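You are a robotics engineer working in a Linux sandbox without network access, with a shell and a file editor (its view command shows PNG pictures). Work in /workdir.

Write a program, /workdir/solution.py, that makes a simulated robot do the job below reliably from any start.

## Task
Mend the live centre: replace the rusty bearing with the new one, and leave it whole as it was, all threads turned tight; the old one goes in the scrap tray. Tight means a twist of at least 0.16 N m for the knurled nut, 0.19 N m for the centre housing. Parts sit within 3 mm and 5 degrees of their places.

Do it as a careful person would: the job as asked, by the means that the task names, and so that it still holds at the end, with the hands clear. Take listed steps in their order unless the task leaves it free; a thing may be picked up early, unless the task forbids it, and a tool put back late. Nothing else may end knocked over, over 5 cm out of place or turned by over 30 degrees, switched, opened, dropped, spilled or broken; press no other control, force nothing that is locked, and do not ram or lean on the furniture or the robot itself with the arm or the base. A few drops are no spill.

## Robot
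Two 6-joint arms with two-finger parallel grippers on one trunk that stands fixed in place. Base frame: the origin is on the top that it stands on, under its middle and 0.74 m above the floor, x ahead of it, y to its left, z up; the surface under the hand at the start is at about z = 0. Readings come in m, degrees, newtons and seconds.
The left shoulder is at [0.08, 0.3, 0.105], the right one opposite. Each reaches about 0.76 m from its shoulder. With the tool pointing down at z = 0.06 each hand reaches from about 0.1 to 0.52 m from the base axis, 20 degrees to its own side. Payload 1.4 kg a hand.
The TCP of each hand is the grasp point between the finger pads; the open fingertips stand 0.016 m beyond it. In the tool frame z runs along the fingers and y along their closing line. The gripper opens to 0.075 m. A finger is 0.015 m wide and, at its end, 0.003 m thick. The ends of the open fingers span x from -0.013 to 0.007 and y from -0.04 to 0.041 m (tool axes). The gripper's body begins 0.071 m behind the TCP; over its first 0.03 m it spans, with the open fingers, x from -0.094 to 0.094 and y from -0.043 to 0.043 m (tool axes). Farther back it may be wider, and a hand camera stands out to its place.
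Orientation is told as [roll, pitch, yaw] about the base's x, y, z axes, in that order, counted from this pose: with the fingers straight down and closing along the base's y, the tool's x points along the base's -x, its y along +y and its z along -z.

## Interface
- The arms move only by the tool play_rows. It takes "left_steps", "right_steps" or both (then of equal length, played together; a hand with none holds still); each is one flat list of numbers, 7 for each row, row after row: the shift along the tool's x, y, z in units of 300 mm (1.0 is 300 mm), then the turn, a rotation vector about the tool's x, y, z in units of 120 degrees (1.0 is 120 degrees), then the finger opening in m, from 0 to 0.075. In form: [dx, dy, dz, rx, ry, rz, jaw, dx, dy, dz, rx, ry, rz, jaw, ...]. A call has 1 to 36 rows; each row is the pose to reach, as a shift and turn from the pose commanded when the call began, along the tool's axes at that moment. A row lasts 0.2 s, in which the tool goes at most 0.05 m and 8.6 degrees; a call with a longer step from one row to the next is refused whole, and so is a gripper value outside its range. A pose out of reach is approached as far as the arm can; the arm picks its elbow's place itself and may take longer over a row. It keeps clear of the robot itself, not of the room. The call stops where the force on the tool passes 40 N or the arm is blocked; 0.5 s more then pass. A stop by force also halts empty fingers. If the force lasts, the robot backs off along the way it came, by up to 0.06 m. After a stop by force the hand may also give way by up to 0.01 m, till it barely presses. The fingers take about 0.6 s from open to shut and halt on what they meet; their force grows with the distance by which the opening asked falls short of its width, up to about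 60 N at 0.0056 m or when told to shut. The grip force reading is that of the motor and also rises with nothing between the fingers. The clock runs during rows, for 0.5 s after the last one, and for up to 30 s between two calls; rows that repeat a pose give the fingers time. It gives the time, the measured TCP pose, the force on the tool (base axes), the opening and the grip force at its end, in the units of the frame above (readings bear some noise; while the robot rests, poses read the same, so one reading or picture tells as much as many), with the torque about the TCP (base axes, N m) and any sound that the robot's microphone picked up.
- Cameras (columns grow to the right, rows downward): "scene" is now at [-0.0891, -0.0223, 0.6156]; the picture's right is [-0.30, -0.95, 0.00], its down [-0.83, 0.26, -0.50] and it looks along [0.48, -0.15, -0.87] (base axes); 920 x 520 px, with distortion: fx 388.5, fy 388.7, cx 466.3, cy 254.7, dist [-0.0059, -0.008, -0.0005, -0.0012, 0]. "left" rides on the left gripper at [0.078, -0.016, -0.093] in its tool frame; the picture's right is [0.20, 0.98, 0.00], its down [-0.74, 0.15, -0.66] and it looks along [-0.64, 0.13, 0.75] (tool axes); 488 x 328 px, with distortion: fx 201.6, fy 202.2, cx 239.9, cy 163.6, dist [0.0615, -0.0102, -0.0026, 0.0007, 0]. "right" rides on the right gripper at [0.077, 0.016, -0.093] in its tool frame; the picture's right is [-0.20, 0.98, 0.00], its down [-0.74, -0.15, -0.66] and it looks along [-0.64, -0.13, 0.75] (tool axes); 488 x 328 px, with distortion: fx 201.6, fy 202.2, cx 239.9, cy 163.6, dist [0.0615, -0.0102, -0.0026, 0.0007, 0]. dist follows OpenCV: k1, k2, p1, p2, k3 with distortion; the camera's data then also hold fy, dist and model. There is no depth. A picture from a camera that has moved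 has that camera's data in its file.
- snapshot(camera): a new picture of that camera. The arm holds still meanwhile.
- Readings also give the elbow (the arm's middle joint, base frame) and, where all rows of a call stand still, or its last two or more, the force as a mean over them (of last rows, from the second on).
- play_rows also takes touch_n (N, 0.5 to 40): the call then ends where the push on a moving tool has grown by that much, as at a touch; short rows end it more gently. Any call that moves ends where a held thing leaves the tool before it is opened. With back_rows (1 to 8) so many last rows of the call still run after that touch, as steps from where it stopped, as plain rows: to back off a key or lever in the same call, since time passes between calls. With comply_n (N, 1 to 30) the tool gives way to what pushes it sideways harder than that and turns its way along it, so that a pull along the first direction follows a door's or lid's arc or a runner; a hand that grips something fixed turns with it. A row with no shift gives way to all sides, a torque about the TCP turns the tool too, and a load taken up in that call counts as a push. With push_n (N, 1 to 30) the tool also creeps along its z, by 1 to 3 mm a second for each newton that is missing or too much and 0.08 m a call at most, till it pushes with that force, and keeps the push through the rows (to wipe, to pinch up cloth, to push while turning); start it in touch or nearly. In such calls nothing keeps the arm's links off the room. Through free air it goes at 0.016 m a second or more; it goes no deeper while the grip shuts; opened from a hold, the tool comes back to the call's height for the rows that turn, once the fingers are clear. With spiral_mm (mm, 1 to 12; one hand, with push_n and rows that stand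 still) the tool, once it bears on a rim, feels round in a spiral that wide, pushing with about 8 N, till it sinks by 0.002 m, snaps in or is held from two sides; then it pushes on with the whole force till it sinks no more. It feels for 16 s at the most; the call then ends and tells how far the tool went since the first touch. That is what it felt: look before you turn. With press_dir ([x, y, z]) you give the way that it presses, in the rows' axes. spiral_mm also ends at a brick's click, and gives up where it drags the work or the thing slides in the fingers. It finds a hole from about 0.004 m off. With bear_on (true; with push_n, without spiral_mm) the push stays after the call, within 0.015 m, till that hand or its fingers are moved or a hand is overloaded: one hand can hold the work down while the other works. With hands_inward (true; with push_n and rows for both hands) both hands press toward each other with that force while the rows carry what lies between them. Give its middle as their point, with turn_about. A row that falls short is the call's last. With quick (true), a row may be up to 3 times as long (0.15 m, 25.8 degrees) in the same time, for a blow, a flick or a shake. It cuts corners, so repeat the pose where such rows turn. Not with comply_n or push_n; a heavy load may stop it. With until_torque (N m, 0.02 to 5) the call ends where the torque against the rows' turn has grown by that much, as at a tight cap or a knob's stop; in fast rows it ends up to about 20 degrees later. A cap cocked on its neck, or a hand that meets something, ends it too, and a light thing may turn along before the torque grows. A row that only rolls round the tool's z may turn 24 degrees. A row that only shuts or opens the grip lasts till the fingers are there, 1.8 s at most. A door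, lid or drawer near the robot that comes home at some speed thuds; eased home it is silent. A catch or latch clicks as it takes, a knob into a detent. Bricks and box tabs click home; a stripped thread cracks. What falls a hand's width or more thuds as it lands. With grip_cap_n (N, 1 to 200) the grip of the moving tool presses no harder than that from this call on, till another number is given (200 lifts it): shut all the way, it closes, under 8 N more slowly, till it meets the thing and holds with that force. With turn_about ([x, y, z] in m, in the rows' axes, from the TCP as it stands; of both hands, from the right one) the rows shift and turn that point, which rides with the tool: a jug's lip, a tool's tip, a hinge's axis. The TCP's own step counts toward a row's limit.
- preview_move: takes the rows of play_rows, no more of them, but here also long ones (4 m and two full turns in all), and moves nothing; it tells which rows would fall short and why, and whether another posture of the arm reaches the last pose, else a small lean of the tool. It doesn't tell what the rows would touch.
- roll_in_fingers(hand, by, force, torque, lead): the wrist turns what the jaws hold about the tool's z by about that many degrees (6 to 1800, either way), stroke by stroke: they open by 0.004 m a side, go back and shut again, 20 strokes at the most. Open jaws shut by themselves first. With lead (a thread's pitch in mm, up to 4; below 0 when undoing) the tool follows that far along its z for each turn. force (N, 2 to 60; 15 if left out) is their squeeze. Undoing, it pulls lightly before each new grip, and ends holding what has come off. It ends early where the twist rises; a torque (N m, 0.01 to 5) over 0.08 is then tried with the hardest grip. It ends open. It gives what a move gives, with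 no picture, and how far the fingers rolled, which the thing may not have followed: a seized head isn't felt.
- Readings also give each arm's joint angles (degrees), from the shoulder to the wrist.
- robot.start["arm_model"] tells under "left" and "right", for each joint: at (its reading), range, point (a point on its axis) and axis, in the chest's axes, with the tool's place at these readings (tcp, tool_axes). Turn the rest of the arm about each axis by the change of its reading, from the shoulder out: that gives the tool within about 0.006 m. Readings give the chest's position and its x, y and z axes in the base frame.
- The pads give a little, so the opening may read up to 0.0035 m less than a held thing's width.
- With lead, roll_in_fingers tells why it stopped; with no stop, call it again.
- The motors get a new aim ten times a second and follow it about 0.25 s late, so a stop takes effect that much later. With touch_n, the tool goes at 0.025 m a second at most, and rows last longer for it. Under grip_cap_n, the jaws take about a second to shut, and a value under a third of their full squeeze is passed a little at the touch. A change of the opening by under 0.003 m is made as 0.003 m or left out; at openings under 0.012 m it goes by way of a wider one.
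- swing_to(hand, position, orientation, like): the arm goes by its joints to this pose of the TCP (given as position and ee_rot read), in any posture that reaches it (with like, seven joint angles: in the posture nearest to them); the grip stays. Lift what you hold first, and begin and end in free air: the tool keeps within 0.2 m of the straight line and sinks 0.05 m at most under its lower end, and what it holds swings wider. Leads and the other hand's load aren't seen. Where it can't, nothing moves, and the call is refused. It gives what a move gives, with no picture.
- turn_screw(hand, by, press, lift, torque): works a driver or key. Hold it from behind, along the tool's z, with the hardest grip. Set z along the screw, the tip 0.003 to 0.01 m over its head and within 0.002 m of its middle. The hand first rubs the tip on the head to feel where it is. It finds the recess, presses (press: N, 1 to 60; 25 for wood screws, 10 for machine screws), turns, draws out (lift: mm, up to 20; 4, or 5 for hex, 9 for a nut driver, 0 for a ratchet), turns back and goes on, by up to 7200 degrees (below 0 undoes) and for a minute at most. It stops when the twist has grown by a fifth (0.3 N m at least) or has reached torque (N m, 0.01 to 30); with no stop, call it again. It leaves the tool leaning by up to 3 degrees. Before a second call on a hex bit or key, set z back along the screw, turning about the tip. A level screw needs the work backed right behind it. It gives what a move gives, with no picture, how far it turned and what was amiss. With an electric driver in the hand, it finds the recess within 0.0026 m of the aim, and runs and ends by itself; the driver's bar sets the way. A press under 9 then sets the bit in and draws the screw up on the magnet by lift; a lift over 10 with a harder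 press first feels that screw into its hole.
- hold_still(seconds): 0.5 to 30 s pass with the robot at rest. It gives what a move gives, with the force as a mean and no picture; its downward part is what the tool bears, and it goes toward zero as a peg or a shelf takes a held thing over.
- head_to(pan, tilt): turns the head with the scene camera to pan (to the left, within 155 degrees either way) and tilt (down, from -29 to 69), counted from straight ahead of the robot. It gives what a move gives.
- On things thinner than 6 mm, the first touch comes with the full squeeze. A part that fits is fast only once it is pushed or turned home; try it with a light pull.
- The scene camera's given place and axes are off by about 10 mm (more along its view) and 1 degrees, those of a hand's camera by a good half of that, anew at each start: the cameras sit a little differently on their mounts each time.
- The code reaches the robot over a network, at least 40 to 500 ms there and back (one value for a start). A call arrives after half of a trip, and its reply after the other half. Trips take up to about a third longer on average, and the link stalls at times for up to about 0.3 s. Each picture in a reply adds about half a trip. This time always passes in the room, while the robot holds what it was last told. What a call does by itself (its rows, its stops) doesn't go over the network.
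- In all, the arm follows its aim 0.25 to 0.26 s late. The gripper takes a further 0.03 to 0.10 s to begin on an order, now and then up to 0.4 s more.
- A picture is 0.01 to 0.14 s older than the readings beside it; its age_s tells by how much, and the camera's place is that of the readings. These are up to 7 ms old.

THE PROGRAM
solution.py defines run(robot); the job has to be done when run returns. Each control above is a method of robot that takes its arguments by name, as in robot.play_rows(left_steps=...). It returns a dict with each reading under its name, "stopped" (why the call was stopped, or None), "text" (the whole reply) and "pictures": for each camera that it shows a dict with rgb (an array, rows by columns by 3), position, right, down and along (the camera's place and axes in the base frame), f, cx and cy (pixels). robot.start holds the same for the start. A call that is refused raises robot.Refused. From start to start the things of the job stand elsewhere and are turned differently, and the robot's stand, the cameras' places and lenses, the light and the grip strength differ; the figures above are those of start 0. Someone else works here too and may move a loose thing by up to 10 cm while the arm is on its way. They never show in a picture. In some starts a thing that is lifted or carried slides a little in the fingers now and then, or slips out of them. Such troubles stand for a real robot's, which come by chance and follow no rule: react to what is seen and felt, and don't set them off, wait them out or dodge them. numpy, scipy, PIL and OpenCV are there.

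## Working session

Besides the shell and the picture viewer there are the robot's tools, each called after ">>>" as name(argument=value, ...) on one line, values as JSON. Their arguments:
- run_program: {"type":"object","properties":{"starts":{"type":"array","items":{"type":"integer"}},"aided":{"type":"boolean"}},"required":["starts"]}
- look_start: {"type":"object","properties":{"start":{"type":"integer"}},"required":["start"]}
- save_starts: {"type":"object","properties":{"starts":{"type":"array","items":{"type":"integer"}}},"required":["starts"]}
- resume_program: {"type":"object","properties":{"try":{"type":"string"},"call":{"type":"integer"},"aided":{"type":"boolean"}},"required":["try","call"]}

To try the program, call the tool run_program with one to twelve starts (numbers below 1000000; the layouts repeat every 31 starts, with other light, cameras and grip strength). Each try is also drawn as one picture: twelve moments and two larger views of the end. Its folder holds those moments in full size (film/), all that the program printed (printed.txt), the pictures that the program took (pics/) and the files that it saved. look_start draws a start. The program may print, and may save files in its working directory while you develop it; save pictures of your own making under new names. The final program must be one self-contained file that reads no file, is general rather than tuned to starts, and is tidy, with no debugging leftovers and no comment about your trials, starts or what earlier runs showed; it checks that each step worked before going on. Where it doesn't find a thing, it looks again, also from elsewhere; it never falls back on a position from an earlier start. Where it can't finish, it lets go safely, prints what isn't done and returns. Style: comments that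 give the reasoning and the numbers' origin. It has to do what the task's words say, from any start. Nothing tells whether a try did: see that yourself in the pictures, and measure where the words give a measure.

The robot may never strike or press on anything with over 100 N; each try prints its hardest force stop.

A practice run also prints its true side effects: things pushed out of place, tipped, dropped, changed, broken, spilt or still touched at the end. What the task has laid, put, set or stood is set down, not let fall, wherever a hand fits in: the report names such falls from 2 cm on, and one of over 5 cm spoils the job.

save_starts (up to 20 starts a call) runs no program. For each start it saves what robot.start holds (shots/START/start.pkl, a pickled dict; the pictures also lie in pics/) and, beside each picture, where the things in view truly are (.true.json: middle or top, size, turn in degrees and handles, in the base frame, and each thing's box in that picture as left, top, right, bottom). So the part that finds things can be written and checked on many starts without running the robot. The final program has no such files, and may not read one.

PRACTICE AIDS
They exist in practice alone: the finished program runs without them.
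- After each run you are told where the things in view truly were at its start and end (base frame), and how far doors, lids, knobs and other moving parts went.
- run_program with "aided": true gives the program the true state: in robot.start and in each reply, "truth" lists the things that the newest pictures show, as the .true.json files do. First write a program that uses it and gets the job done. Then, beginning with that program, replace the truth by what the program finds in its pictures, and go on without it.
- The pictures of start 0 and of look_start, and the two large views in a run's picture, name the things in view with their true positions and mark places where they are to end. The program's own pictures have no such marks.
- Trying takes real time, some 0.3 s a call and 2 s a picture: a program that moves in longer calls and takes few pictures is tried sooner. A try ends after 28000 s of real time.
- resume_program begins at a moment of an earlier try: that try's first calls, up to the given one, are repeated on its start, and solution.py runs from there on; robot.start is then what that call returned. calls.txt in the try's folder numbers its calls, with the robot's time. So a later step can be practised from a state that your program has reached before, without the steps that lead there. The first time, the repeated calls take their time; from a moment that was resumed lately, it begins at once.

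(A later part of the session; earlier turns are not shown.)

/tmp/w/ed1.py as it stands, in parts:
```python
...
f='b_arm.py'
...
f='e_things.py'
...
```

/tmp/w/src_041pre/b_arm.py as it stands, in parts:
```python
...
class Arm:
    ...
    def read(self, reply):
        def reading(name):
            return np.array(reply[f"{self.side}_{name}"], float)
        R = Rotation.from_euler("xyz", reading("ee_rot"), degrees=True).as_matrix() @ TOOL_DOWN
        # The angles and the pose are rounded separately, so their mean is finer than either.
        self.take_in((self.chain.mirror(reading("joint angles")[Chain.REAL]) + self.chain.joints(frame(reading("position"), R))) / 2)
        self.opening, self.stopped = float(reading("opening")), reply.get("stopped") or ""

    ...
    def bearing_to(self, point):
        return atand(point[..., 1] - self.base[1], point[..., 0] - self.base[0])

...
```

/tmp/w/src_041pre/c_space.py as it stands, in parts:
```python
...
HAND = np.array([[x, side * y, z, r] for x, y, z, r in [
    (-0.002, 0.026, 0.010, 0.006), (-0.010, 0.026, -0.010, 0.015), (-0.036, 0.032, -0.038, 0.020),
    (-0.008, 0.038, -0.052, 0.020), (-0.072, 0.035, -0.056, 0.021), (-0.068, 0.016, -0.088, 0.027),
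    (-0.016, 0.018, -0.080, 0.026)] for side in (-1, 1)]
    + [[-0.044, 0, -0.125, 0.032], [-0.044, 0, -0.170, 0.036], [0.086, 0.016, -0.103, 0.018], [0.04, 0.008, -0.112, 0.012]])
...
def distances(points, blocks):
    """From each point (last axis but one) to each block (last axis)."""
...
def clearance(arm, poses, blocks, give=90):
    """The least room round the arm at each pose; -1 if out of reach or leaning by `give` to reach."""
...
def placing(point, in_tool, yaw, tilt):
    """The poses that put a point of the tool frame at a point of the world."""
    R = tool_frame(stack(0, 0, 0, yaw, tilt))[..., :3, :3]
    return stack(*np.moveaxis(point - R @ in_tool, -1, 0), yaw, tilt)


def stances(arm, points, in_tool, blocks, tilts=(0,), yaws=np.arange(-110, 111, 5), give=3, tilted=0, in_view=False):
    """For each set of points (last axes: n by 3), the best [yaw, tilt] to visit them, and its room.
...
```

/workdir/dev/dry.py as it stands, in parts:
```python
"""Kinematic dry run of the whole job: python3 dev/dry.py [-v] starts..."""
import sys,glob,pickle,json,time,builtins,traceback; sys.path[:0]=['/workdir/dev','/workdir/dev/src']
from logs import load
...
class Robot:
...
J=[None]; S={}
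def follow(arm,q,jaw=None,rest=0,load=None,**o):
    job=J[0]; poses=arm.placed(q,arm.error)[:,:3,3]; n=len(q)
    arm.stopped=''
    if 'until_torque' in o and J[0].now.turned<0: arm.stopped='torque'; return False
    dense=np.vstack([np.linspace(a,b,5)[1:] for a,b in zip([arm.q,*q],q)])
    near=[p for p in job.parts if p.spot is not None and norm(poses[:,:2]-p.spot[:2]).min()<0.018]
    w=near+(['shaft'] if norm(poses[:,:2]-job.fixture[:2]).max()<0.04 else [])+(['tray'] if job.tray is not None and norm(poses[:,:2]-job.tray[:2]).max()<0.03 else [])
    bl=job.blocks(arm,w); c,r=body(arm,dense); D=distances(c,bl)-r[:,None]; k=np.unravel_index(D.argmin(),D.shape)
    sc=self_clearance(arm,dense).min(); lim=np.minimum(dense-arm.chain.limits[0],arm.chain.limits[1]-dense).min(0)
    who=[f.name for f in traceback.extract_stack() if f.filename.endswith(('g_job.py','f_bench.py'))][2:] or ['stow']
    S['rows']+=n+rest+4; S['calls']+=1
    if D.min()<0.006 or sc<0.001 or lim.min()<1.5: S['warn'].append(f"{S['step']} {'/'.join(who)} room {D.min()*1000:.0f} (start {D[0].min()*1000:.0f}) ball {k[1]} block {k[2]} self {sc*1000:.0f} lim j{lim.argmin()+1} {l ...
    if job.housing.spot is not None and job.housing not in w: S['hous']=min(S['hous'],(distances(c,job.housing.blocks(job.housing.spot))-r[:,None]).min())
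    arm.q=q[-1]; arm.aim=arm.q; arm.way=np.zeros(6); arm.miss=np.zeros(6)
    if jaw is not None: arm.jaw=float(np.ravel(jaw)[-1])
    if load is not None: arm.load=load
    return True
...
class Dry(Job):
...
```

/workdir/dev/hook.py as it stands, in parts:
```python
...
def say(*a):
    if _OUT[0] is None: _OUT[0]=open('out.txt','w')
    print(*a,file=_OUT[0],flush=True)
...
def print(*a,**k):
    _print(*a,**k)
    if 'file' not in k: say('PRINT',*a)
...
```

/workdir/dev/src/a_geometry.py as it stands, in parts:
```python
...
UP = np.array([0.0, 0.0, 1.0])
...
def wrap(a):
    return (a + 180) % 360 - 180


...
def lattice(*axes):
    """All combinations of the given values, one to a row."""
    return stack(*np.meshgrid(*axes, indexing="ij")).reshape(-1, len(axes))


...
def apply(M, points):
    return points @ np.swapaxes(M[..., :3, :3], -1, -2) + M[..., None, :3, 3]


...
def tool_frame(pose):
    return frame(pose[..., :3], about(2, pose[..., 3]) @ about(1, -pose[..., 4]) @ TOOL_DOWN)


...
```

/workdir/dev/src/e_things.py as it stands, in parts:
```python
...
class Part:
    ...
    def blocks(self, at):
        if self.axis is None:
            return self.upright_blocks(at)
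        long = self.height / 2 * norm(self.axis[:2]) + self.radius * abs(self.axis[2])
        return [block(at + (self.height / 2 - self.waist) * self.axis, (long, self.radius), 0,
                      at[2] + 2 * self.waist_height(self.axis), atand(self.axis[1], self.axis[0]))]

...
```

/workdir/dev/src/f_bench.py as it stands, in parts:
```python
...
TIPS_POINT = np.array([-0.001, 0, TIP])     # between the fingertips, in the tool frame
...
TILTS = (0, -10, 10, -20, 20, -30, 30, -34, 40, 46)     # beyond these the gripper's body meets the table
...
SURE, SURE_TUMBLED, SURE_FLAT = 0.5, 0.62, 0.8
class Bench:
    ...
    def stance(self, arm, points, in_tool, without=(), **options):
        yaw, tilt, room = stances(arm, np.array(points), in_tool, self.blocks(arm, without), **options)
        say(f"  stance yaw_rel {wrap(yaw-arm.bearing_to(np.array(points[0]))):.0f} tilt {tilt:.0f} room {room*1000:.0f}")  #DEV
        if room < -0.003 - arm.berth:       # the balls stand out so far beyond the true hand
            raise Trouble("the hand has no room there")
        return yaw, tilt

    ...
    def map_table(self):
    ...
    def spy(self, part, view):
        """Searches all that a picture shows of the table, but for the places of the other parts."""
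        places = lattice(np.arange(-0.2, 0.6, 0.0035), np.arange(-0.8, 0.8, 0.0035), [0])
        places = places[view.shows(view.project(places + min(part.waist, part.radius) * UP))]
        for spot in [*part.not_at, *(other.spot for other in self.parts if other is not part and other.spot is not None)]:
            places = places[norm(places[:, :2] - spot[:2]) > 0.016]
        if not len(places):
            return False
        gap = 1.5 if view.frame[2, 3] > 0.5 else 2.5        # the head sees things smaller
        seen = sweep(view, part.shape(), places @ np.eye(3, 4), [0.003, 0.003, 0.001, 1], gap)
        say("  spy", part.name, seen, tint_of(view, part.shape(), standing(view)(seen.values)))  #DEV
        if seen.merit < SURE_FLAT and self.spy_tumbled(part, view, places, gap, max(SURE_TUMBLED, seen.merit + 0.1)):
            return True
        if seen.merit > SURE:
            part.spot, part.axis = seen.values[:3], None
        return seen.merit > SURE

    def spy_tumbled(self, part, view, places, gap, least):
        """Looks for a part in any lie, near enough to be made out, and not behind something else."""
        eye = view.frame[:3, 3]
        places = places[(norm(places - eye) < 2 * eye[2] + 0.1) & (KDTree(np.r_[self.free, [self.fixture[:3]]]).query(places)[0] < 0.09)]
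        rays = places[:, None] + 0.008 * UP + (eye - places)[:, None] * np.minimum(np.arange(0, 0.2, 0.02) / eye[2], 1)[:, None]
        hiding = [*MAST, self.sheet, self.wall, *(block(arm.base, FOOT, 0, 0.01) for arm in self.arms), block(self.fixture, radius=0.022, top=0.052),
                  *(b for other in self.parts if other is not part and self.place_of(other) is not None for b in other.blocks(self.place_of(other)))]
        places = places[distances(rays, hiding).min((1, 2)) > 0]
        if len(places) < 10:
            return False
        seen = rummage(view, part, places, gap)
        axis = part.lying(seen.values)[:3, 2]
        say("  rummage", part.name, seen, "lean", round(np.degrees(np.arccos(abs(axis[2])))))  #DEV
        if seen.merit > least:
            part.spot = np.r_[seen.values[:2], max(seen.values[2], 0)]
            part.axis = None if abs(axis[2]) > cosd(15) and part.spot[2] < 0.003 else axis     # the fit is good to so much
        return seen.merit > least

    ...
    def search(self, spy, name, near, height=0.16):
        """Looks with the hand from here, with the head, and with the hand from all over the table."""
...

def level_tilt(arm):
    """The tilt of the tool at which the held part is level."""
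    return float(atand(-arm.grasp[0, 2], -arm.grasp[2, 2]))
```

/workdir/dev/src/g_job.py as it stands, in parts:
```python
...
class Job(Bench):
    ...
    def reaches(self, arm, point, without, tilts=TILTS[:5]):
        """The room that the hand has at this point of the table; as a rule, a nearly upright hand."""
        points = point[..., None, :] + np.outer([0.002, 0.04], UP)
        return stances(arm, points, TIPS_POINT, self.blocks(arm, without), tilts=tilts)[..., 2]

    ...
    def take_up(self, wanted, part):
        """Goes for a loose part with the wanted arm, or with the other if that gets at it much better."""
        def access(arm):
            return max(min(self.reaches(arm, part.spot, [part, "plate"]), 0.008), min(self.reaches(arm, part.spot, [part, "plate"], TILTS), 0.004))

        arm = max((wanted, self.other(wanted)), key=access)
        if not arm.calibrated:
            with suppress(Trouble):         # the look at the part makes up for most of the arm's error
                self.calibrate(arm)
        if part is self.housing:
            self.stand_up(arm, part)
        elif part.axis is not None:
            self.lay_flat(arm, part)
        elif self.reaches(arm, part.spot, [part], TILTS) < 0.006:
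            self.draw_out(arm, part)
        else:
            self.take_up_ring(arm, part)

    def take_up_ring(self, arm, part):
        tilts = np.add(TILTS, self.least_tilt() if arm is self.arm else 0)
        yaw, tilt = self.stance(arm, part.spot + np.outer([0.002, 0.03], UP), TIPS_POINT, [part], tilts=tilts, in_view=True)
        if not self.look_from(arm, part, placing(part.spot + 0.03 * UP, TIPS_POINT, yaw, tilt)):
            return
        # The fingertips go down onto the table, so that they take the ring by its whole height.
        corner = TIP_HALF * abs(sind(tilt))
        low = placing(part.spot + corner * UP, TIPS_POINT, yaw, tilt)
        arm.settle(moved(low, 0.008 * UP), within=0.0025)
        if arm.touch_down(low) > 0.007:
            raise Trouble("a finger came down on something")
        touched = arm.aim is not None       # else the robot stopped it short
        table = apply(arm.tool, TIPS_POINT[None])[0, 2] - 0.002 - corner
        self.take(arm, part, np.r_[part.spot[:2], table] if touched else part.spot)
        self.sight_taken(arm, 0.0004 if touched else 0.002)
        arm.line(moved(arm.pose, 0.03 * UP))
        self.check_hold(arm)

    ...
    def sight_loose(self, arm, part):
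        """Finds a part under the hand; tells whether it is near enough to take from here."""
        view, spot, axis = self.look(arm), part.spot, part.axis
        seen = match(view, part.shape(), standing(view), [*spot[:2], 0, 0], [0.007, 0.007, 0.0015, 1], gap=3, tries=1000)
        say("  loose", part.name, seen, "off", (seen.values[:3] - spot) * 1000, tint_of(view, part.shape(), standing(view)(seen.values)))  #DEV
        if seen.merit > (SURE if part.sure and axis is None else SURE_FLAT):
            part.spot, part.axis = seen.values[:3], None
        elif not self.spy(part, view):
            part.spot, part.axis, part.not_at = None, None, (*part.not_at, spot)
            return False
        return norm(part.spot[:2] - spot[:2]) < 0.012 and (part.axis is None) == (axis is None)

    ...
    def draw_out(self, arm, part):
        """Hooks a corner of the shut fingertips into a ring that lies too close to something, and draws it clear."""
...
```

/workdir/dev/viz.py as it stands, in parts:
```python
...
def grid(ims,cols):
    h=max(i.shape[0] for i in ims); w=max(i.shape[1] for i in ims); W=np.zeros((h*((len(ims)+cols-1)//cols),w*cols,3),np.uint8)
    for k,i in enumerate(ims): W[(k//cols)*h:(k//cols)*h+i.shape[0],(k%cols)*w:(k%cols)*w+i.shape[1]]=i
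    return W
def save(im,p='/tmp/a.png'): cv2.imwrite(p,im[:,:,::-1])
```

```bash
cd /workdir; python3 - <<'EOF'
import sys; sys.path.insert(0,'/workdir/dev'); from ed import *
F='f_bench.py'; G='g_job.py'; E='e_things.py'
sub(F,'''        if seen.merit < SURE_FLAT and self.spy_tumbled(''','''        if not stands_flat(part, seen) and self.spy_tumbled(''')
sub(F,'''            part.spot = np.r_[seen.values[:2], max(seen.values[2], 0)]
''','''            part.spot, part.sure = np.r_[seen.values[:2], max(seen.values[2], 0)], False
''')
sub(F,'''def level_tilt(arm):''','''def stands_flat(part, seen):
    return seen.merit > (SURE if part.sure else SURE_FLAT)


def level_tilt(arm):''')
sub(G,'''        if seen.merit > (SURE if part.sure and axis is None else SURE_FLAT):''','''        if stands_flat(part, seen):''')
EOF
cat > /tmp/w/l7.py <<'EOF'
import sys; sys.argv=sys.argv[:1]+sys.argv[1:]; exec(open('/workdir/dev/dry.py').read().split("if __name__")[0])
k=int(sys.argv[1]); S.update(rows=0,calls=0,looks=0,warn=[],step='',swing={},hous=9,spots=[])
job=J[0]=Dry(Robot(k)); job.map_table()
for p in job.parts: p.mounted=False
arm=job.arm; part=job.new; arm.span=part.gape; print(job.fixture,part.spot, distances(part.spot[None]+0.001*UP,job.blocks(arm,[part])).round(3))
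T=np.array(sorted(TILTS)); Y=np.arange(-110,111,10); yaw,tilt=lattice(Y,T).T; ab=arm.bearing_to(part.spot)+yaw
P=placing(part.spot+np.outer([0.002,0.03],UP),TIPS_POINT,ab[:,None],tilt[:,None]); bl=job.blocks(arm,[part])
r=clearance(arm,P,bl,3).min(-1).reshape(len(Y),-1)
eyes=apply(tool_frame(P[:,-1]),HAND[-2:-1,:3])[:,0]; v=distances(np.linspace(part.spot[None],eyes,9)[2:-1],bl).min((0,-1)).clip(max=0.018).reshape(len(Y),-1)
print('     ',*[f'{t:3d}' for t in T])
for i,y in enumerate(Y): print(f'{y:5d}',*[f'{max(x*1000,-99):3.0f}' for x in r[i]],' |',*[f'{x*1000:3.0f}' for x in v[i]])
EOF
python3 /tmp/w/l7.py 7
```

```text
[ 0.213 -0.156 -0.    44.95 ] [ 0.145 -0.199  0.   ] [[0.196 0.196 0.402 0.05  0.441 0.538 0.053 0.206 0.557 0.034 0.286 0.286 0.41  0.309 0.059 0.073]]
      -34 -30 -20 -10   0  10  20  30  40  46
 -110   1   3  -1  -2  -1  -2 -99 -99 -99 -99  |  18  18  18  18  18  18  18  18  18  18
 -100  -1  -1   2   3   2  -1  -6 -99 -99 -99  |  18  18  18  18  18  18  18  18  18  18
  -90  -4  -3  -2   2   2  -1  -6 -13 -99 -99  |  18  18  18  18  18  18  18  18  18  18
  -80 -13 -13  -9  -1  -1  -0  -6 -13 -99 -99  |  18  18  18  18  18  18  18  18  18  18
  -70 -20 -20 -12  -9  -6   1  -5 -13 -22 -99  |  18  18  18  18  18  18  18  18  18  18
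  -60 -20 -20 -18 -14  -7  -9  -2  -8 -18 -23  |  18  18  18  18  18  18  16  15  16  16
  -50 -21 -21 -20 -15 -20 -15  -1  -6 -10 -15  |  18  18  18  18  18  12   8   7   7   7
  -40 -21 -21 -21 -21 -21 -11   4  -4 -10 -13  |  18  18  18  18  16   8   0   0   0   0
  -30 -21 -21 -21 -27 -23  -4   7  -5  -6 -12  |  18  18  18  18  17   8   0   0   0   0
  -20 -21 -21 -32 -22 -16 -12 -14 -12  -6  -8  |  18  18  18  18  18   8   0   0   0   0
  -10 -21 -21 -27 -27 -20 -28 -36 -35 -20 -18  |  18  18  18  18  18   9   0   0   0   0
    0 -21 -21 -21 -24 -26 -39 -53 -55 -30 -99  |  18  18  18  18  18  12   4   0   0   0
   10 -21 -21 -21 -18 -30 -37 -47 -43 -30 -99  |  18  18  18  18  18  18  12   0   0   0
   20 -21 -21 -20 -15 -27 -42 -51 -38 -30 -29  |  18  18  18  18  18  18  18  10   0   0
   30 -20 -20 -14 -12 -20 -30 -29 -19 -18 -19  |  18  18  18  18  18  18  18  18  14  14
   40 -15 -17 -13  -6  -4 -11  -6  -9 -10 -13  |  18  18  18  18  18  18  18  18  18  18
   50  -6  -6  -8  -4  -4  -2  -2  -6 -10 -11  |  18  18  18  18  18  18  18  18  18  18
   60  -6  -4  -3  -6  -3  -2  -4  -4  -5  -3  |  18  18  18  18  18  18  18  18  18  18
   70  -6  -4 -10  -8  -4  -8  -4   2   1 -99  |  18  18  18  18  18  18  18  18  18  18
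   80 -10 -13 -14  -7 -13 -10  -3  -2 -99 -99  |  18  18  18  18  18  18  18  18  18  18
   90 -20 -20 -14 -16 -18 -10  -6  -3 -99 -99  |  18  18  18  18  18  18  18  18  18  18
  100 -20 -21 -20 -20 -17 -12  -7 -99 -99 -99  |  18  18  18  18  18  18  18  18  18  18
  110 -28 -24 -21 -20 -15 -10 -99 -99 -99 -99  |  18  18  18  18  18  18  18  18  18  18
```

```bash
cd /workdir; python3 - <<'EOF'
import sys; sys.path.insert(0,'/workdir/dev'); from ed import *
F='f_bench.py'; G='g_job.py'; E='e_things.py'
sub(G,'''        elif self.reaches(arm, part.spot, [part], TILTS) < 0.006:
            self.draw_out(arm, part)
''','')
sub(G,'''        yaw, tilt = self.stance(arm, part.spot + np.outer([0.002, 0.03], UP), TIPS_POINT, [part], tilts=tilts, in_view=True)
''','''        yaw, tilt, room = stances(arm, part.spot + np.outer([0.002, 0.03], UP), TIPS_POINT, self.blocks(arm, [part]), tilts, in_view=True)
        say(f"  stance yaw_rel {wrap(yaw-arm.bearing_to(part.spot)):.0f} tilt {tilt:.0f} room {room*1000:.0f}")  #DEV
        if room < 0.005:                    # about what the hand may be off
            return self.draw_out(arm, part)
''')
EOF
for k in 4 7 6 19 28 30 15 9; do python3 dev/dry.py -v $k 2>&1 | awk '/=== new bearing/{p=1} /plumb miss/{p=0} p' | grep -v === | head -6; echo; done; python3 dev/build.py dev
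```

```text
  stance yaw_rel 50 tilt -30 room 4
  stance yaw_rel -45 tilt -30 room 8
    draw_out new bearing right [ 0.03 -0.18  0.  ] [ 0.03 -0.14  0.  ]
  stance yaw_rel -25 tilt 10 room 19
  stance yaw_rel 0 tilt 10 room 16
  stance yaw_rel -60 tilt 0 room 28

  stance yaw_rel -90 tilt 0 room 2
  stance yaw_rel -85 tilt -22 room 20
    draw_out new bearing right [ 0.145 -0.199  0.   ] [ 0.145 -0.239  0.   ]
  stance yaw_rel -45 tilt -10 room 14
  stance yaw_rel -30 tilt -10 room 16
  stance yaw_rel 0 tilt 0 room 33

  stance yaw_rel -35 tilt 0 room 12
  stance yaw_rel 0 tilt -0 room 16
  stance yaw_rel -80 tilt 0 room 30
  stance yaw_rel 0 tilt -0 room 29

  stance yaw_rel 110 tilt -20 room 23
  stance yaw_rel -75 tilt -20 room 16
  stance yaw_rel 0 tilt 0 room 39
  stance yaw_rel 0 tilt 0 room 29

  stance yaw_rel 15 tilt -10 room 12
  stance yaw_rel -40 tilt -10 room 16
  stance yaw_rel 0 tilt 0 room 31
  stance yaw_rel 0 tilt 0 room 29

  stance yaw_rel 40 tilt 0 room 10
  stance yaw_rel 0 tilt -0 room 16
  stance yaw_rel -30 tilt 0 room 28
  stance yaw_rel 0 tilt 0 room 29

  stance yaw_rel 0 tilt -20 room 12
  stance yaw_rel 75 tilt -20 room 16
  stance yaw_rel 0 tilt 0 room 31
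  stance yaw_rel 0 tilt 0 room 29

  stance yaw_rel -80 tilt 0 room 32
  stance yaw_rel 0 tilt -0 room 16
  stance yaw_rel 65 tilt 20 room 30
  stance yaw_rel 0 tilt 20 room 29

2118 lines
```

>>> run_program(starts=[35,66,69,61,77,81], aided=true)

```text
start 35: the program ran to its end; ended at 742 s after 450 calls; force stops 0; side effects: none; picture: runs/041_start35/film.png
truly, at the start (base frame, m): new bearing middle [0.029, -0.181, 0.006], turned 107.0 degrees; centre housing middle [0.212, -0.156, 0.124], turned -45.0 degrees; scrap top [0.453, -0.382, 0.004], turned -43.0 degrees; scrap tray middle [0.453, -0.382, 0.013], turned -43.0 degrees; leaflet middle [0.449, -0.003, 0.133], turned -39.0 degrees
truly, at the end (base frame, m): centre housing middle [0.212, -0.156, 0.124], turned -175.0 degrees; rusty bearing middle [0.449, -0.383, 0.01], turned -178.0 degrees; scrap top [0.453, -0.382, 0.004], turned -43.0 degrees; leaflet middle [0.449, -0.003, 0.133], turned -39.0 degrees
New bearing: the arm would meet the robot's own body; trying again.
The knurled nut did not go on; trying again.
The knurled nut is tight.
The centre housing is tight.
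The live centre is mended.

start 66: the program ran to its end; ended at 827 s after 472 calls; force stops 0; side effects: none; picture: runs/041_start66/film.png
truly, at the start (base frame, m): new bearing middle [0.029, -0.181, 0.006], turned 107.0 degrees; centre housing middle [0.212, -0.156, 0.124], turned -45.0 degrees; scrap top [0.453, -0.382, 0.004], turned -43.0 degrees; scrap tray middle [0.453, -0.382, 0.013], turned -43.0 degrees; leaflet middle [0.449, -0.003, 0.133], turned -39.0 degrees
truly, at the end (base frame, m): new bearing middle [0.212, -0.156, 0.058], turned 155.0 degrees; brass sleeve middle [0.212, -0.156, 0.07], turned -43.0 degrees; green seal middle [0.212, -0.155, 0.11], turned -16.0 degrees; knurled nut middle [0.212, -0.156, 0.121], turned -11.0 degrees; centre housing middle [0.212, -0.156, 0.124], turned -168.0 degrees; rusty bearing middle [0.458, -0.378, 0.01], turned -175.0 degrees; scrap top [0.453, -0.382, 0.004], turned -43.0 degrees; leaflet middle [0.449, -0.003, 0.133], turned -39.0 degrees
New bearing: the arm would meet the robot's own body; trying again.
New bearing: the arm would meet the robot's own body; trying again.
Looking for the new bearing.
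New bearing: the arm would meet the robot's own body; trying again.
The knurled nut is tight.
The centre housing is tight.
The live centre is mended.

start 69: the program ran to its end; ended at 742 s after 451 calls; force stops 0; side effects: none; picture: runs/041_start69/film.png
truly, at the start (base frame, m): new bearing middle [0.144, -0.199, 0.006], turned 69.0 degrees; centre housing middle [0.212, -0.156, 0.124], turned -45.0 degrees; scrap top [0.453, -0.382, 0.004], turned -43.0 degrees; scrap tray middle [0.453, -0.382, 0.013], turned -43.0 degrees; leaflet middle [0.332, 0.076, 0.133], turned -28.0 degrees
truly, at the end (base frame, m): centre housing middle [0.212, -0.156, 0.124], turned -169.0 degrees; rusty bearing middle [0.456, -0.383, 0.01], turned -99.0 degrees; scrap top [0.453, -0.382, 0.004], turned -43.0 degrees; leaflet middle [0.332, 0.076, 0.133], turned -28.0 degrees
The new bearing did not go on; trying again.
The knurled nut did not go on; trying again.
The knurled nut is tight.
The centre housing is tight.
The live centre is mended.

start 61: the program ran to its end; ended at 826 s after 497 calls; force stops 0; side effects: none; picture: runs/041_start61/film.png
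truly, at the start (base frame, m): new bearing middle [0.066, -0.137, 0.006], turned 152.0 degrees; centre housing middle [0.141, -0.085, 0.124], turned -45.0 degrees; scrap top [0.382, -0.311, 0.004], turned -43.0 degrees; scrap tray middle [0.382, -0.311, 0.013], turned -43.0 degrees; leaflet middle [0.254, 0.074, 0.133], turned -31.0 degrees
truly, at the end (base frame, m): centre housing middle [0.141, -0.085, 0.124], turned 135.0 degrees; rusty bearing middle [0.376, -0.313, 0.01], turned -115.0 degrees; scrap top [0.382, -0.311, 0.004], turned -43.0 degrees; leaflet middle [0.254, 0.074, 0.133], turned -31.0 degrees; scrap tray middle [0.382, -0.311, 0.013], turned -43.0 degrees
The knurled nut is tight.
Looking for the centre housing.
Centre housing: the centre housing is not to be found; trying again.
Centre housing: the fingers shut to 0 mm, which is not its width; trying again.
Looking for the centre housing.
Looking for the centre housing.
Centre housing: the centre housing is not to be found; trying again.
Centre housing: the fingers shut to 0 mm, which is not its width; trying again.
Looking for the centre housing.
The centre housing is tight.
The live centre is mended.

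start 77: the program ran to its end; ended at 721 s after 432 calls; force stops 0; side effects: none; picture: runs/041_start77/film.png
truly, at the start (base frame, m): new bearing middle [0.174, -0.03, 0.006], turned -19.0 degrees; centre housing middle [0.14, -0.11, 0.124], turned -90.0 degrees; leaflet middle [0.409, -0.234, 0.133], turned -87.0 degrees; scrap tray middle [0.15, -0.44, 0.013], turned -88.0 degrees
truly, at the end (base frame, m): centre housing middle [0.14, -0.11, 0.124], turned 142.0 degrees; rusty bearing middle [0.15, -0.444, 0.01], turned 119.0 degrees; scrap top [0.15, -0.44, 0.004], turned -88.0 degrees; leaflet middle [0.409, -0.234, 0.133], turned -87.0 degrees
The knurled nut is tight.
The centre housing is tight.
The live centre is mended.

start 81: the program ran to its end; ended at 493 s after 326 calls; force stops 0; side effects: none; picture: runs/041_start81/film.png
truly, at the start (base frame, m): new bearing middle [0.01, -0.108, 0.006], turned 46.0 degrees; centre housing middle [0.212, -0.156, 0.124], turned -45.0 degrees; scrap top [0.453, -0.382, 0.004], turned -43.0 degrees; scrap tray middle [0.453, -0.382, 0.013], turned -43.0 degrees; leaflet middle [0.306, 0.046, 0.133], turned -43.0 degrees
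truly, at the end (base frame, m): new bearing middle [0.212, -0.156, 0.058], turned -32.0 degrees; brass sleeve middle [0.212, -0.156, 0.07], turned -45.0 degrees; thrust race middle [0.134, -0.087, 0.014], turned -9.0 degrees; black distance ring middle [0.267, -0.358, 0.004], turned -101.0 degrees; red bearing middle [0.328, -0.284, 0.005], turned -86.0 degrees; green seal middle [0.268, -0.27, 0.004], turned -82.0 degrees; knurled nut middle [0.12, -0.077, 0.006], turned 27.0 degrees; centre housing middle [0.329, -0.567, 0.078], turned 94.0 degrees; rusty bearing middle [0.455, -0.383, 0.01], turned -175.0 degrees; scrap top [0.453, -0.382, 0.004], turned -43.0 degrees; leaflet middle [0.306, 0.046, 0.133], turned -43.0 degrees
Centre housing: the centre housing slipped out; trying again.
Rusty bearing: the rusty bearing slipped out; trying again.
Thrust race: the thrust race slipped out; trying again.
Looking for the thrust race.
Looking for the thrust race.
Thrust race: the hand has no room there; trying again.
Thrust race: the hand has no room there; trying again.
Thrust race: the hand has no room there; trying again.
Thrust race: 0.0861 is not a number from 0 to 0.075; trying again.
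Thrust race: 0.0861 is not a number from 0 to 0.075; trying again.
Thrust race: 0.0861 is not a number from 0 to 0.075; trying again.
Thrust race: 0.0861 is not a number from 0 to 0.075; trying again.
Thrust race: 0.0861 is not a number from 0 to 0.075; trying again.
Thrust race: 0.0861 is not a number from 0 to 0.075; trying again.
Thrust race: 0.0861 is not a number from 0 to 0.075; trying again.
Thrust race: 0.0861 is not a number from 0 to 0.075; trying again.
Thrust race: 0.0861 is not a number from 0 to 0.075; trying again.
Thrust race: 0.0861 is not a number from 0 to 0.075; trying again.
Thrust race: 0.0861 is not a number from 0 to 0.075; trying again.
Thrust race: 0.0861 is not a number from 0 to 0.075; trying again.
Thrust race: 0.0861 is not a number from 0 to 0.075; trying again.
Thrust race: 0.0861 is not a number from 0 to 0.075; trying again.
Thrust race: 0.0861 is not a number from 0 to 0.075; trying again.
Thrust race: 0.0861 is not a number from 0 to 0.075; trying again.
Thrust race: 0.0861 is not a number from 0 to 0.075; trying again.
Thrust race: 0.0861 is not a number from 0 to 0.075; trying again.
Thrust race: 0.0861 is not a number from 0 to 0.075; trying again.
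Thrust race: 0.0861 is not a number from 0 to 0.075; trying again.
Thrust race: 0.0861 is not a number from 0 to 0.075; trying again.
Thrust race: 0.0861 is not a number from 0 to 0.075; trying again.
Stopped: the thrust race would not go where it belongs. Not done: mount the thrust race, mount the distance ring, mount the red bearing, mount the green seal, mount the knurled nut, mount the centre housing
In letting go: 0.0861 is not a number from 0 to 0.075.
```

```bash
cd /workdir; f(){ awk "/$2/{p=1} /$3/{if(p&&c++>0)exit} p" runs/$1/out.txt | cut -c1-250; }; echo 81; awk '/=== thrust race: mount/{p=1} p' runs/041_start81/out.txt | cut -c1-240 | head -90
```

```text
81
=== thrust race: mount
  stance yaw_rel -30 tilt 0 room 22
    #281 t=464.1 play_ r n=9 p=[115.1, -16.3, 47.9] e=[1.7, 0.4, 48.4] F=[1.0, -0.4, 1.5] Tz=0.03 o=0.0498 g=0.1 
    #282 snapshot right
  loose thrust race [0.86: o0.86 c0.99 t0.89] [0.1202, -0.0166, -0.0002, -0.0] off [ 1.12 -0.23 -0.29] tint [-0.47 -0.22 -0.05]
    #283 t=465.9 play_ r n=5 p=[119.7, -15.4, 24.0] e=[1.3, 0.1, 47.4] F=[-0.5, -0.3, 1.5] Tz=0.03 o=0.0498 g=0.0 
    #284 t=467.3 play_ r n=4 p=[118.6, -16.1, 19.1] e=[1.9, 0.3, 47.9] F=[-0.2, 2.1, 10.7] Tz=-0.01 o=0.0498 g=0.1 
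  touch: over 2.1 depth 5 side [0.62 0.34]
    #285 t=469.3 play_ r n=3 p=[117.6, -17.4, 19.7] e=[1.2, 0.4, 48.0] F=[-0.2, -2.5, -0.1] Tz=0.09 o=0.0308 g=31.7 
    #286 snapshot right
  held thrust race [0.81: o0.81 c1.00 t0.75] [-0.0, -0.0002, 0.0, -0.0002, -0.0005, 0.0] tint [-0.84 -0.21 -0.05]
  taken [-0.52 -0.2  18.5 ]
    #287 t=470.7 play_ r n=3 p=[119.6, -19.3, 46.8] e=[1.6, 0.5, 47.9] F=[0.1, -0.1, -2.5] Tz=-0.05 o=0.0308 g=31.9 
        T thrust race [0.119, -0.019, 0.032] tilt 0 z [0.026, 0.038]
=== thrust race: mount
  stance yaw_rel 0 tilt 0 room 42
    #288 t=472.9 play_ r n=7 p=[152.3, -150.4, 180.9] e=[1.6, -4.5, 59.1] F=[-1.0, -0.8, -2.2] Tz=-0.03 o=0.0 g=0.1 ['stopped in row 5 (right hand): the held thing left the tool; the commanded pose is now the measured one']
        T thrust race [0.134, -0.087, 0.014] tilt 40 z [-0.003, 0.032]
PRINT Thrust race: the thrust race slipped out; trying again.
=== thrust race: mount
    #289 t=473.7 swing r n=0 p=[152.1, -149.8, 180.7] e=[1.6, -4.6, 59.2] F=[-0.4, 0.2, -1.2] Tz=-0.02 o=0.0 g=0.0 
    #290 t=475.1 play_ r n=3 p=[153.4, -150.2, 181.7] e=[1.6, -5.5, 58.8] F=[0.9, 2.2, 1.7] Tz=0.01 o=0.0122 g=0.0 
    #291 t=476.2 head_ r n=0 p=[153.4, -150.3, 181.7] e=[1.6, -5.5, 58.8] F=[1.0, 2.4, 1.6] Tz=-0.01 o=0.0122 g=0.1 
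    #292 snapshot scene
  feet [1.00: o1.00 c0.93 t1.00] [0.0011, -0.0034, -0.0036, -0.0018, -0.0045, -0.0142]
PRINT Looking for the thrust race.
    #293 snapshot right
  spy thrust race [0.24: o0.24 c0.59 t0.88] [0.1405, -0.0855, -0.0001, 0.0] tint [-0.02 -0.2  -0.05]
  rummage thrust race [0.95: o0.95 c0.76 t0.94] [0.1353, -0.0848, -0.0048, 0.36, 0.5426] lean 37
=== thrust race: mount
  stance yaw_rel -100 tilt 10 room 9
    #294 t=480.2 play_ r n=10 p=[130.1, -82.7, 64.5] e=[-0.2, -8.2, -29.3] F=[0.5, 0.1, 2.4] Tz=0.04 o=0.0502 g=0.1 
    #295 snapshot right
  loose thrust race [0.22: o0.22 c0.71 t0.62] [0.1221, -0.0769, -0.0004, 0.0] off [-13.21   7.91  -0.39] tint [-1.03 -0.31 -0.08]
  spy thrust race [0.08: o0.08 c0.33 t0.96] [0.0447, -0.2051, -0.0001, -0.0] tint [-0.32 -0.28 -0.07]
  rummage thrust race [0.62: o0.62 c0.66 t0.92] [0.2445, -0.1524, -0.0007, 0.9134, 0.7054] lean 66
=== thrust race: mount
PRINT Looking for the thrust race.
    #296 snapshot right
  spy thrust race [0.16: o0.16 c0.32 t0.96] [0.0448, -0.2048, -0.0002, -0.0] tint [-0.32 -0.28 -0.07]
  rummage thrust race [0.64: o0.64 c0.67 t0.92] [0.2445, -0.1524, -0.0006, 0.8775, 0.7601] lean 67
=== thrust race: mount
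  stance yaw_rel -80 tilt -30 room -6
PRINT Thrust race: the hand has no room there; trying again.
=== thrust race: mount
    #297 t=483.0 play_ r n=3 p=[130.6, -82.9, 63.7] e=[-0.3, -8.5, -29.5] F=[0.2, -0.5, 1.6] Tz=0.05 o=0.0619 g=0.1 
    #298 t=484.1 head_ r n=0 p=[130.5, -83.0, 63.6] e=[-0.3, -8.5, -29.5] F=[0.2, -0.2, 1.0] Tz=0.04 o=0.0619 g=0.1 
    #299 snapshot scene
  feet [1.00: o1.00 c0.93 t1.00] [0.0012, -0.0034, -0.0036, -0.0018, -0.0046, -0.0141]
  stance yaw_rel -80 tilt -30 room -6
PRINT Thrust race: the hand has no room there; trying again.
=== thrust race: mount
    #300 t=485.8 play_ r n=3 p=[130.7, -82.9, 63.9] e=[-0.1, -8.5, -29.6] F=[1.0, 1.5, 0.7] Tz=0.03 o=0.0741 g=0.1 
    #301 t=486.9 head_ r n=0 p=[130.7, -82.9, 63.9] e=[-0.2, -8.5, -29.6] F=[1.4, 2.1, 1.1] Tz=0.02 o=0.0741 g=0.0 
    #302 snapshot scene
  feet [1.00: o1.00 c0.93 t1.00] [0.001, -0.0034, -0.0036, -0.0018, -0.0043, -0.0142]
  stance yaw_rel -80 tilt -30 room -6
PRINT Thrust race: the hand has no room there; trying again.
=== thrust race: mount
   REFUSED play_rows 0.0861 is not a number from 0 to 0.075
PRINT Thrust race: 0.0861 is not a number from 0 to 0.075; trying again.
=== thrust race: mount
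   REFUSED play_rows 0.0861 is not a number from 0 to 0.075
PRINT Thrust race: 0.0861 is not a number from 0 to 0.075; trying again.
=== thrust race: mount
   REFUSED play_rows 0.0861 is not a number from 0 to 0.075
PRINT Thrust race: 0.0861 is not a number from 0 to 0.075; trying again.
=== thrust race: mount
   REFUSED play_rows 0.0861 is not a number from 0 to 0.075
PRINT Thrust race: 0.0861 is not a number from 0 to 0.075; trying again.
=== thrust race: mount
   REFUSED play_rows 0.0861 is not a number from 0 to 0.075
PRINT Thrust race: 0.0861 is not a number from 0 to 0.075; trying again.
=== thrust race: mount
   REFUSED play_rows 0.0861 is not a number from 0 to 0.075
PRINT Thrust race: 0.0861 is not a number from 0 to 0.075; trying again.
=== thrust race: mount
   REFUSED play_rows 0.0861 is not a number from 0 to 0.075
PRINT Thrust race: 0.0861 is not a number from 0 to 0.075; trying again.
=== thrust race: mount
   REFUSED play_rows 0.0861 is not a number from 0 to 0.075
PRINT Thrust race: 0.0861 is not a number from 0 to 0.075; trying again.
=== thrust race: mount
   REFUSED play_rows 0.0861 is not a number from 0 to 0.075
PRINT Thrust race: 0.0861 is not a number from 0 to 0.075; trying again.
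=== thrust race: mount
   REFUSED play_rows 0.0861 is not a number from 0 to 0.075
PRINT Thrust race: 0.0861 is not a number from 0 to 0.075; trying again.
=== thrust race: mount
   REFUSED play_rows 0.0861 is not a number from 0 to 0.075
```

```bash
cd /workdir; echo 61; awk '/=== centre housing: mount/{p=1} p' runs/041_start61/out.txt | grep -v "^    #" | cut -c1-240 | head -70
```

```text
61
=== centre housing: mount
  stance yaw_rel 40 tilt 35 room 29
  loose centre housing [0.23: o0.83 c0.59 t0.11] [-0.0848, -0.1393, 0.0006, -0.0] off [-1.65 -2.33 -3.06] tint [-0.09  0.26  0.06]
  spy centre housing [0.28: o0.28 c0.32 t0.59] [-0.0109, 0.0327, -0.0003, 0.0] tint [-0.58  0.01  0.  ]
  rummage centre housing [0.44: o0.44 c0.47 t0.27] [-0.0675, -0.1458, -0.0024, -0.4824, -1.1569] lean 72
=== centre housing: mount
PRINT Looking for the centre housing.
  spy centre housing [0.19: o0.19 c0.29 t0.60] [-0.0155, 0.0326, -0.0002, 0.0] tint [-0.53 -0.19 -0.05]
  rummage centre housing [0.25: o0.25 c0.38 t0.44] [-0.0644, -0.1306, 0.0002, -0.1637, 1.5187] lean 88
  feet [0.98: o0.98 c0.86 t1.00] [0.0046, 0.001, 0.0083, -0.0026, 0.0067, -0.0117]
  spy centre housing [0.38: o0.38 c0.49 t0.70] [0.2972, -0.0443, 0.0001, 0.0] tint [-0.84 -0.2  -0.05]
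  rummage centre housing [0.50: o0.50 c0.43 t0.78] [0.1083, -0.1092, -0.001, 1.1805, -1.1795] lean 84
  stance yaw_rel 0 tilt 0 room -1000
  stance yaw_rel 0 tilt 0 room -1000
  stance yaw_rel 0 tilt 0 room -1000
  stance yaw_rel 0 tilt 0 room -1000
  stance yaw_rel 0 tilt 0 room -1000
  stance yaw_rel 0 tilt 0 room -1000
  stance yaw_rel 0 tilt 0 room -1000
  stance yaw_rel 0 tilt 0 room -1000
  stance yaw_rel 0 tilt 0 room -1000
  stance yaw_rel 0 tilt 0 room -1000
PRINT Centre housing: the centre housing is not to be found; trying again.
=== centre housing: mount
  stance yaw_rel 0 tilt 35 room 38
  mounted centre housing [0.19: o0.19 c0.14 t0.27] [0.139, -0.0866, 0.0465, -0.0] off [-2.62 -1.21 -4.41] tint [-0.09 -0.15 -0.03]
  mounted centre housing [0.16: o0.18 c0.11 t0.24] [0.1403, -0.0848, 0.0572, -0.0] off [-1.29  0.61  6.27] tint [-0.02 -0.16 -0.04]
PRINT Centre housing: the fingers shut to 0 mm, which is not its width; trying again.
=== centre housing: mount
PRINT Looking for the centre housing.
  spy centre housing [0.28: o0.28 c0.44 t0.77] [0.0183, 0.5641, -0.0002, 0.0] tint [-0.94 -0.19 -0.05]
  rummage centre housing [0.39: o0.39 c0.49 t0.85] [0.2754, -0.072, -0.004, 1.4262, -1.2596] lean 71
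  feet [0.97: o0.97 c0.86 t1.00] [0.0046, 0.0009, 0.0083, -0.0027, 0.0067, -0.0119]
  spy centre housing [0.75: o0.75 c0.51 t0.56] [-0.0825, -0.1387, 0.0002, -0.0] tint [-0.46 -0.03 -0.01]
  rummage centre housing [0.36: o0.36 c0.44 t0.76] [0.1327, -0.1358, -0.0021, 1.0966, -1.0877] lean 88
=== centre housing: mount
  stance yaw_rel 40 tilt 35 room 29
  loose centre housing [0.39: o0.88 c0.63 t0.20] [-0.0846, -0.1377, 0.0005, -0.0] off [-2.12  1.    0.23] tint [-0.21  0.2   0.05]
  spy centre housing [0.17: o0.17 c0.40 t0.70] [-0.0148, 0.0343, 0.0001, -0.0] tint [-0.64 -0.04 -0.01]
  rummage centre housing [0.36: o0.36 c0.38 t0.31] [-0.0652, -0.1391, -0.0005, 0.2267, 1.808] lean 76
=== centre housing: mount
PRINT Looking for the centre housing.
  spy centre housing [0.17: o0.17 c0.41 t0.68] [-0.0105, 0.0339, 0.0, 0.0] tint [-0.56 -0.08 -0.03]
  rummage centre housing [0.27: o0.27 c0.33 t0.33] [-0.0697, -0.1513, 0.0024, 0.9549, 1.2958] lean 88
  feet [0.98: o0.98 c0.86 t1.00] [0.0044, 0.0009, 0.0083, -0.0027, 0.007, -0.0119]
  spy centre housing [0.36: o0.36 c0.51 t0.65] [0.2961, -0.044, -0.0001, -0.0] tint [-0.84 -0.22 -0.06]
  rummage centre housing [0.40: o0.40 c0.42 t0.78] [0.1119, -0.113, -0.004, 1.1489, -1.0827] lean 90
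  stance yaw_rel 0 tilt 0 room -1000
  stance yaw_rel 0 tilt 0 room -1000
  stance yaw_rel 0 tilt 0 room -1000
  stance yaw_rel 0 tilt 0 room -1000
  stance yaw_rel 0 tilt 0 room -1000
  stance yaw_rel 0 tilt 0 room -1000
  stance yaw_rel 0 tilt 0 room -1000
  stance yaw_rel 0 tilt 0 room -1000
  stance yaw_rel 0 tilt 0 room -1000
  stance yaw_rel 0 tilt 0 room -1000
PRINT Centre housing: the centre housing is not to be found; trying again.
=== centre housing: mount
  stance yaw_rel 0 tilt 35 room 38
  mounted centre housing [0.15: o0.15 c0.15 t0.23] [0.1406, -0.0847, 0.0537, -0.0] off [-1.06  0.68  2.72] tint [-0.18 -0.16 -0.01]
  mounted centre housing [0.18: o0.18 c0.18 t0.29] [0.1403, -0.0877, 0.0457, -0.0] off [-1.33 -2.26 -5.3 ] tint [-0.3  -0.08 -0.02]
PRINT Centre housing: the fingers shut to 0 mm, which is not its width; trying again.
=== centre housing: mount
PRINT Looking for the centre housing.
  spy centre housing [0.29: o0.29 c0.44 t0.78] [0.021, 0.5548, 0.0002, -0.0] tint [-0.95 -0.18 -0.05]
  rummage centre housing [0.39: o0.39 c0.41 t0.84] [0.3121, -0.0842, -0.0048, 1.0858, -1.4736] lean 75
  feet [0.98: o0.98 c0.86 t1.00] [0.0047, 0.0007, 0.0083, -0.003, 0.0065, -0.0117]
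  spy centre housing [0.75: o0.75 c0.52 t0.56] [-0.0824, -0.1387, 0.0002, 0.0] tint [-0.49 -0.03 -0.01]
  rummage centre housing [0.48: o0.48 c0.43 t0.79] [0.1094, -0.11, -0.0027, 1.1799, -1.173] lean 85
```

```bash
cd /workdir; awk '/=== centre housing: mount/{p=1} p' runs/041_start61/out.txt | grep -n "snapshot\|loose" | head -8; python3 - <<'EOF'
import sys,glob,cv2; sys.path.insert(0,'/workdir/dev'); import viz
fs=sorted(glob.glob('runs/041_start61/views/*'))
import re
t=open('runs/041_start61/out.txt').read(); t=t[t.index('=== centre housing: mount'):]
n=int(re.search(r'#(\d+) snapshot',t).group(1))
a=[f for f in fs if int(f.split('/v')[-1][:3])>=n][:3]; print(a)
b=sorted(glob.glob('runs/041_start81/views/v29[35]*'))
ims=[cv2.resize(cv2.imread(f),(976,656) if 'head' not in f else (976,552))[:,:,::-1] for f in [a[0],a[2]]+b]
viz.save(viz.grid(ims,2),'/tmp/a.png')
EOF
```

```text
4:    #378 snapshot right
5:  loose centre housing [0.23: o0.83 c0.59 t0.11] [-0.0848, -0.1393, 0.0006, -0.0] off [-1.65 -2.33 -3.06] tint [-0.09  0.26  0.06]
10:    #379 snapshot right
15:    #382 snapshot scene
36:    #387 snapshot right
46:    #396 snapshot right
56:    #402 snapshot right
61:    #405 snapshot scene
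['runs/041_start61/views/v378_right.jpg', 'runs/041_start61/views/v379_right.jpg', 'runs/041_start61/views/v382_head.jpg']
```

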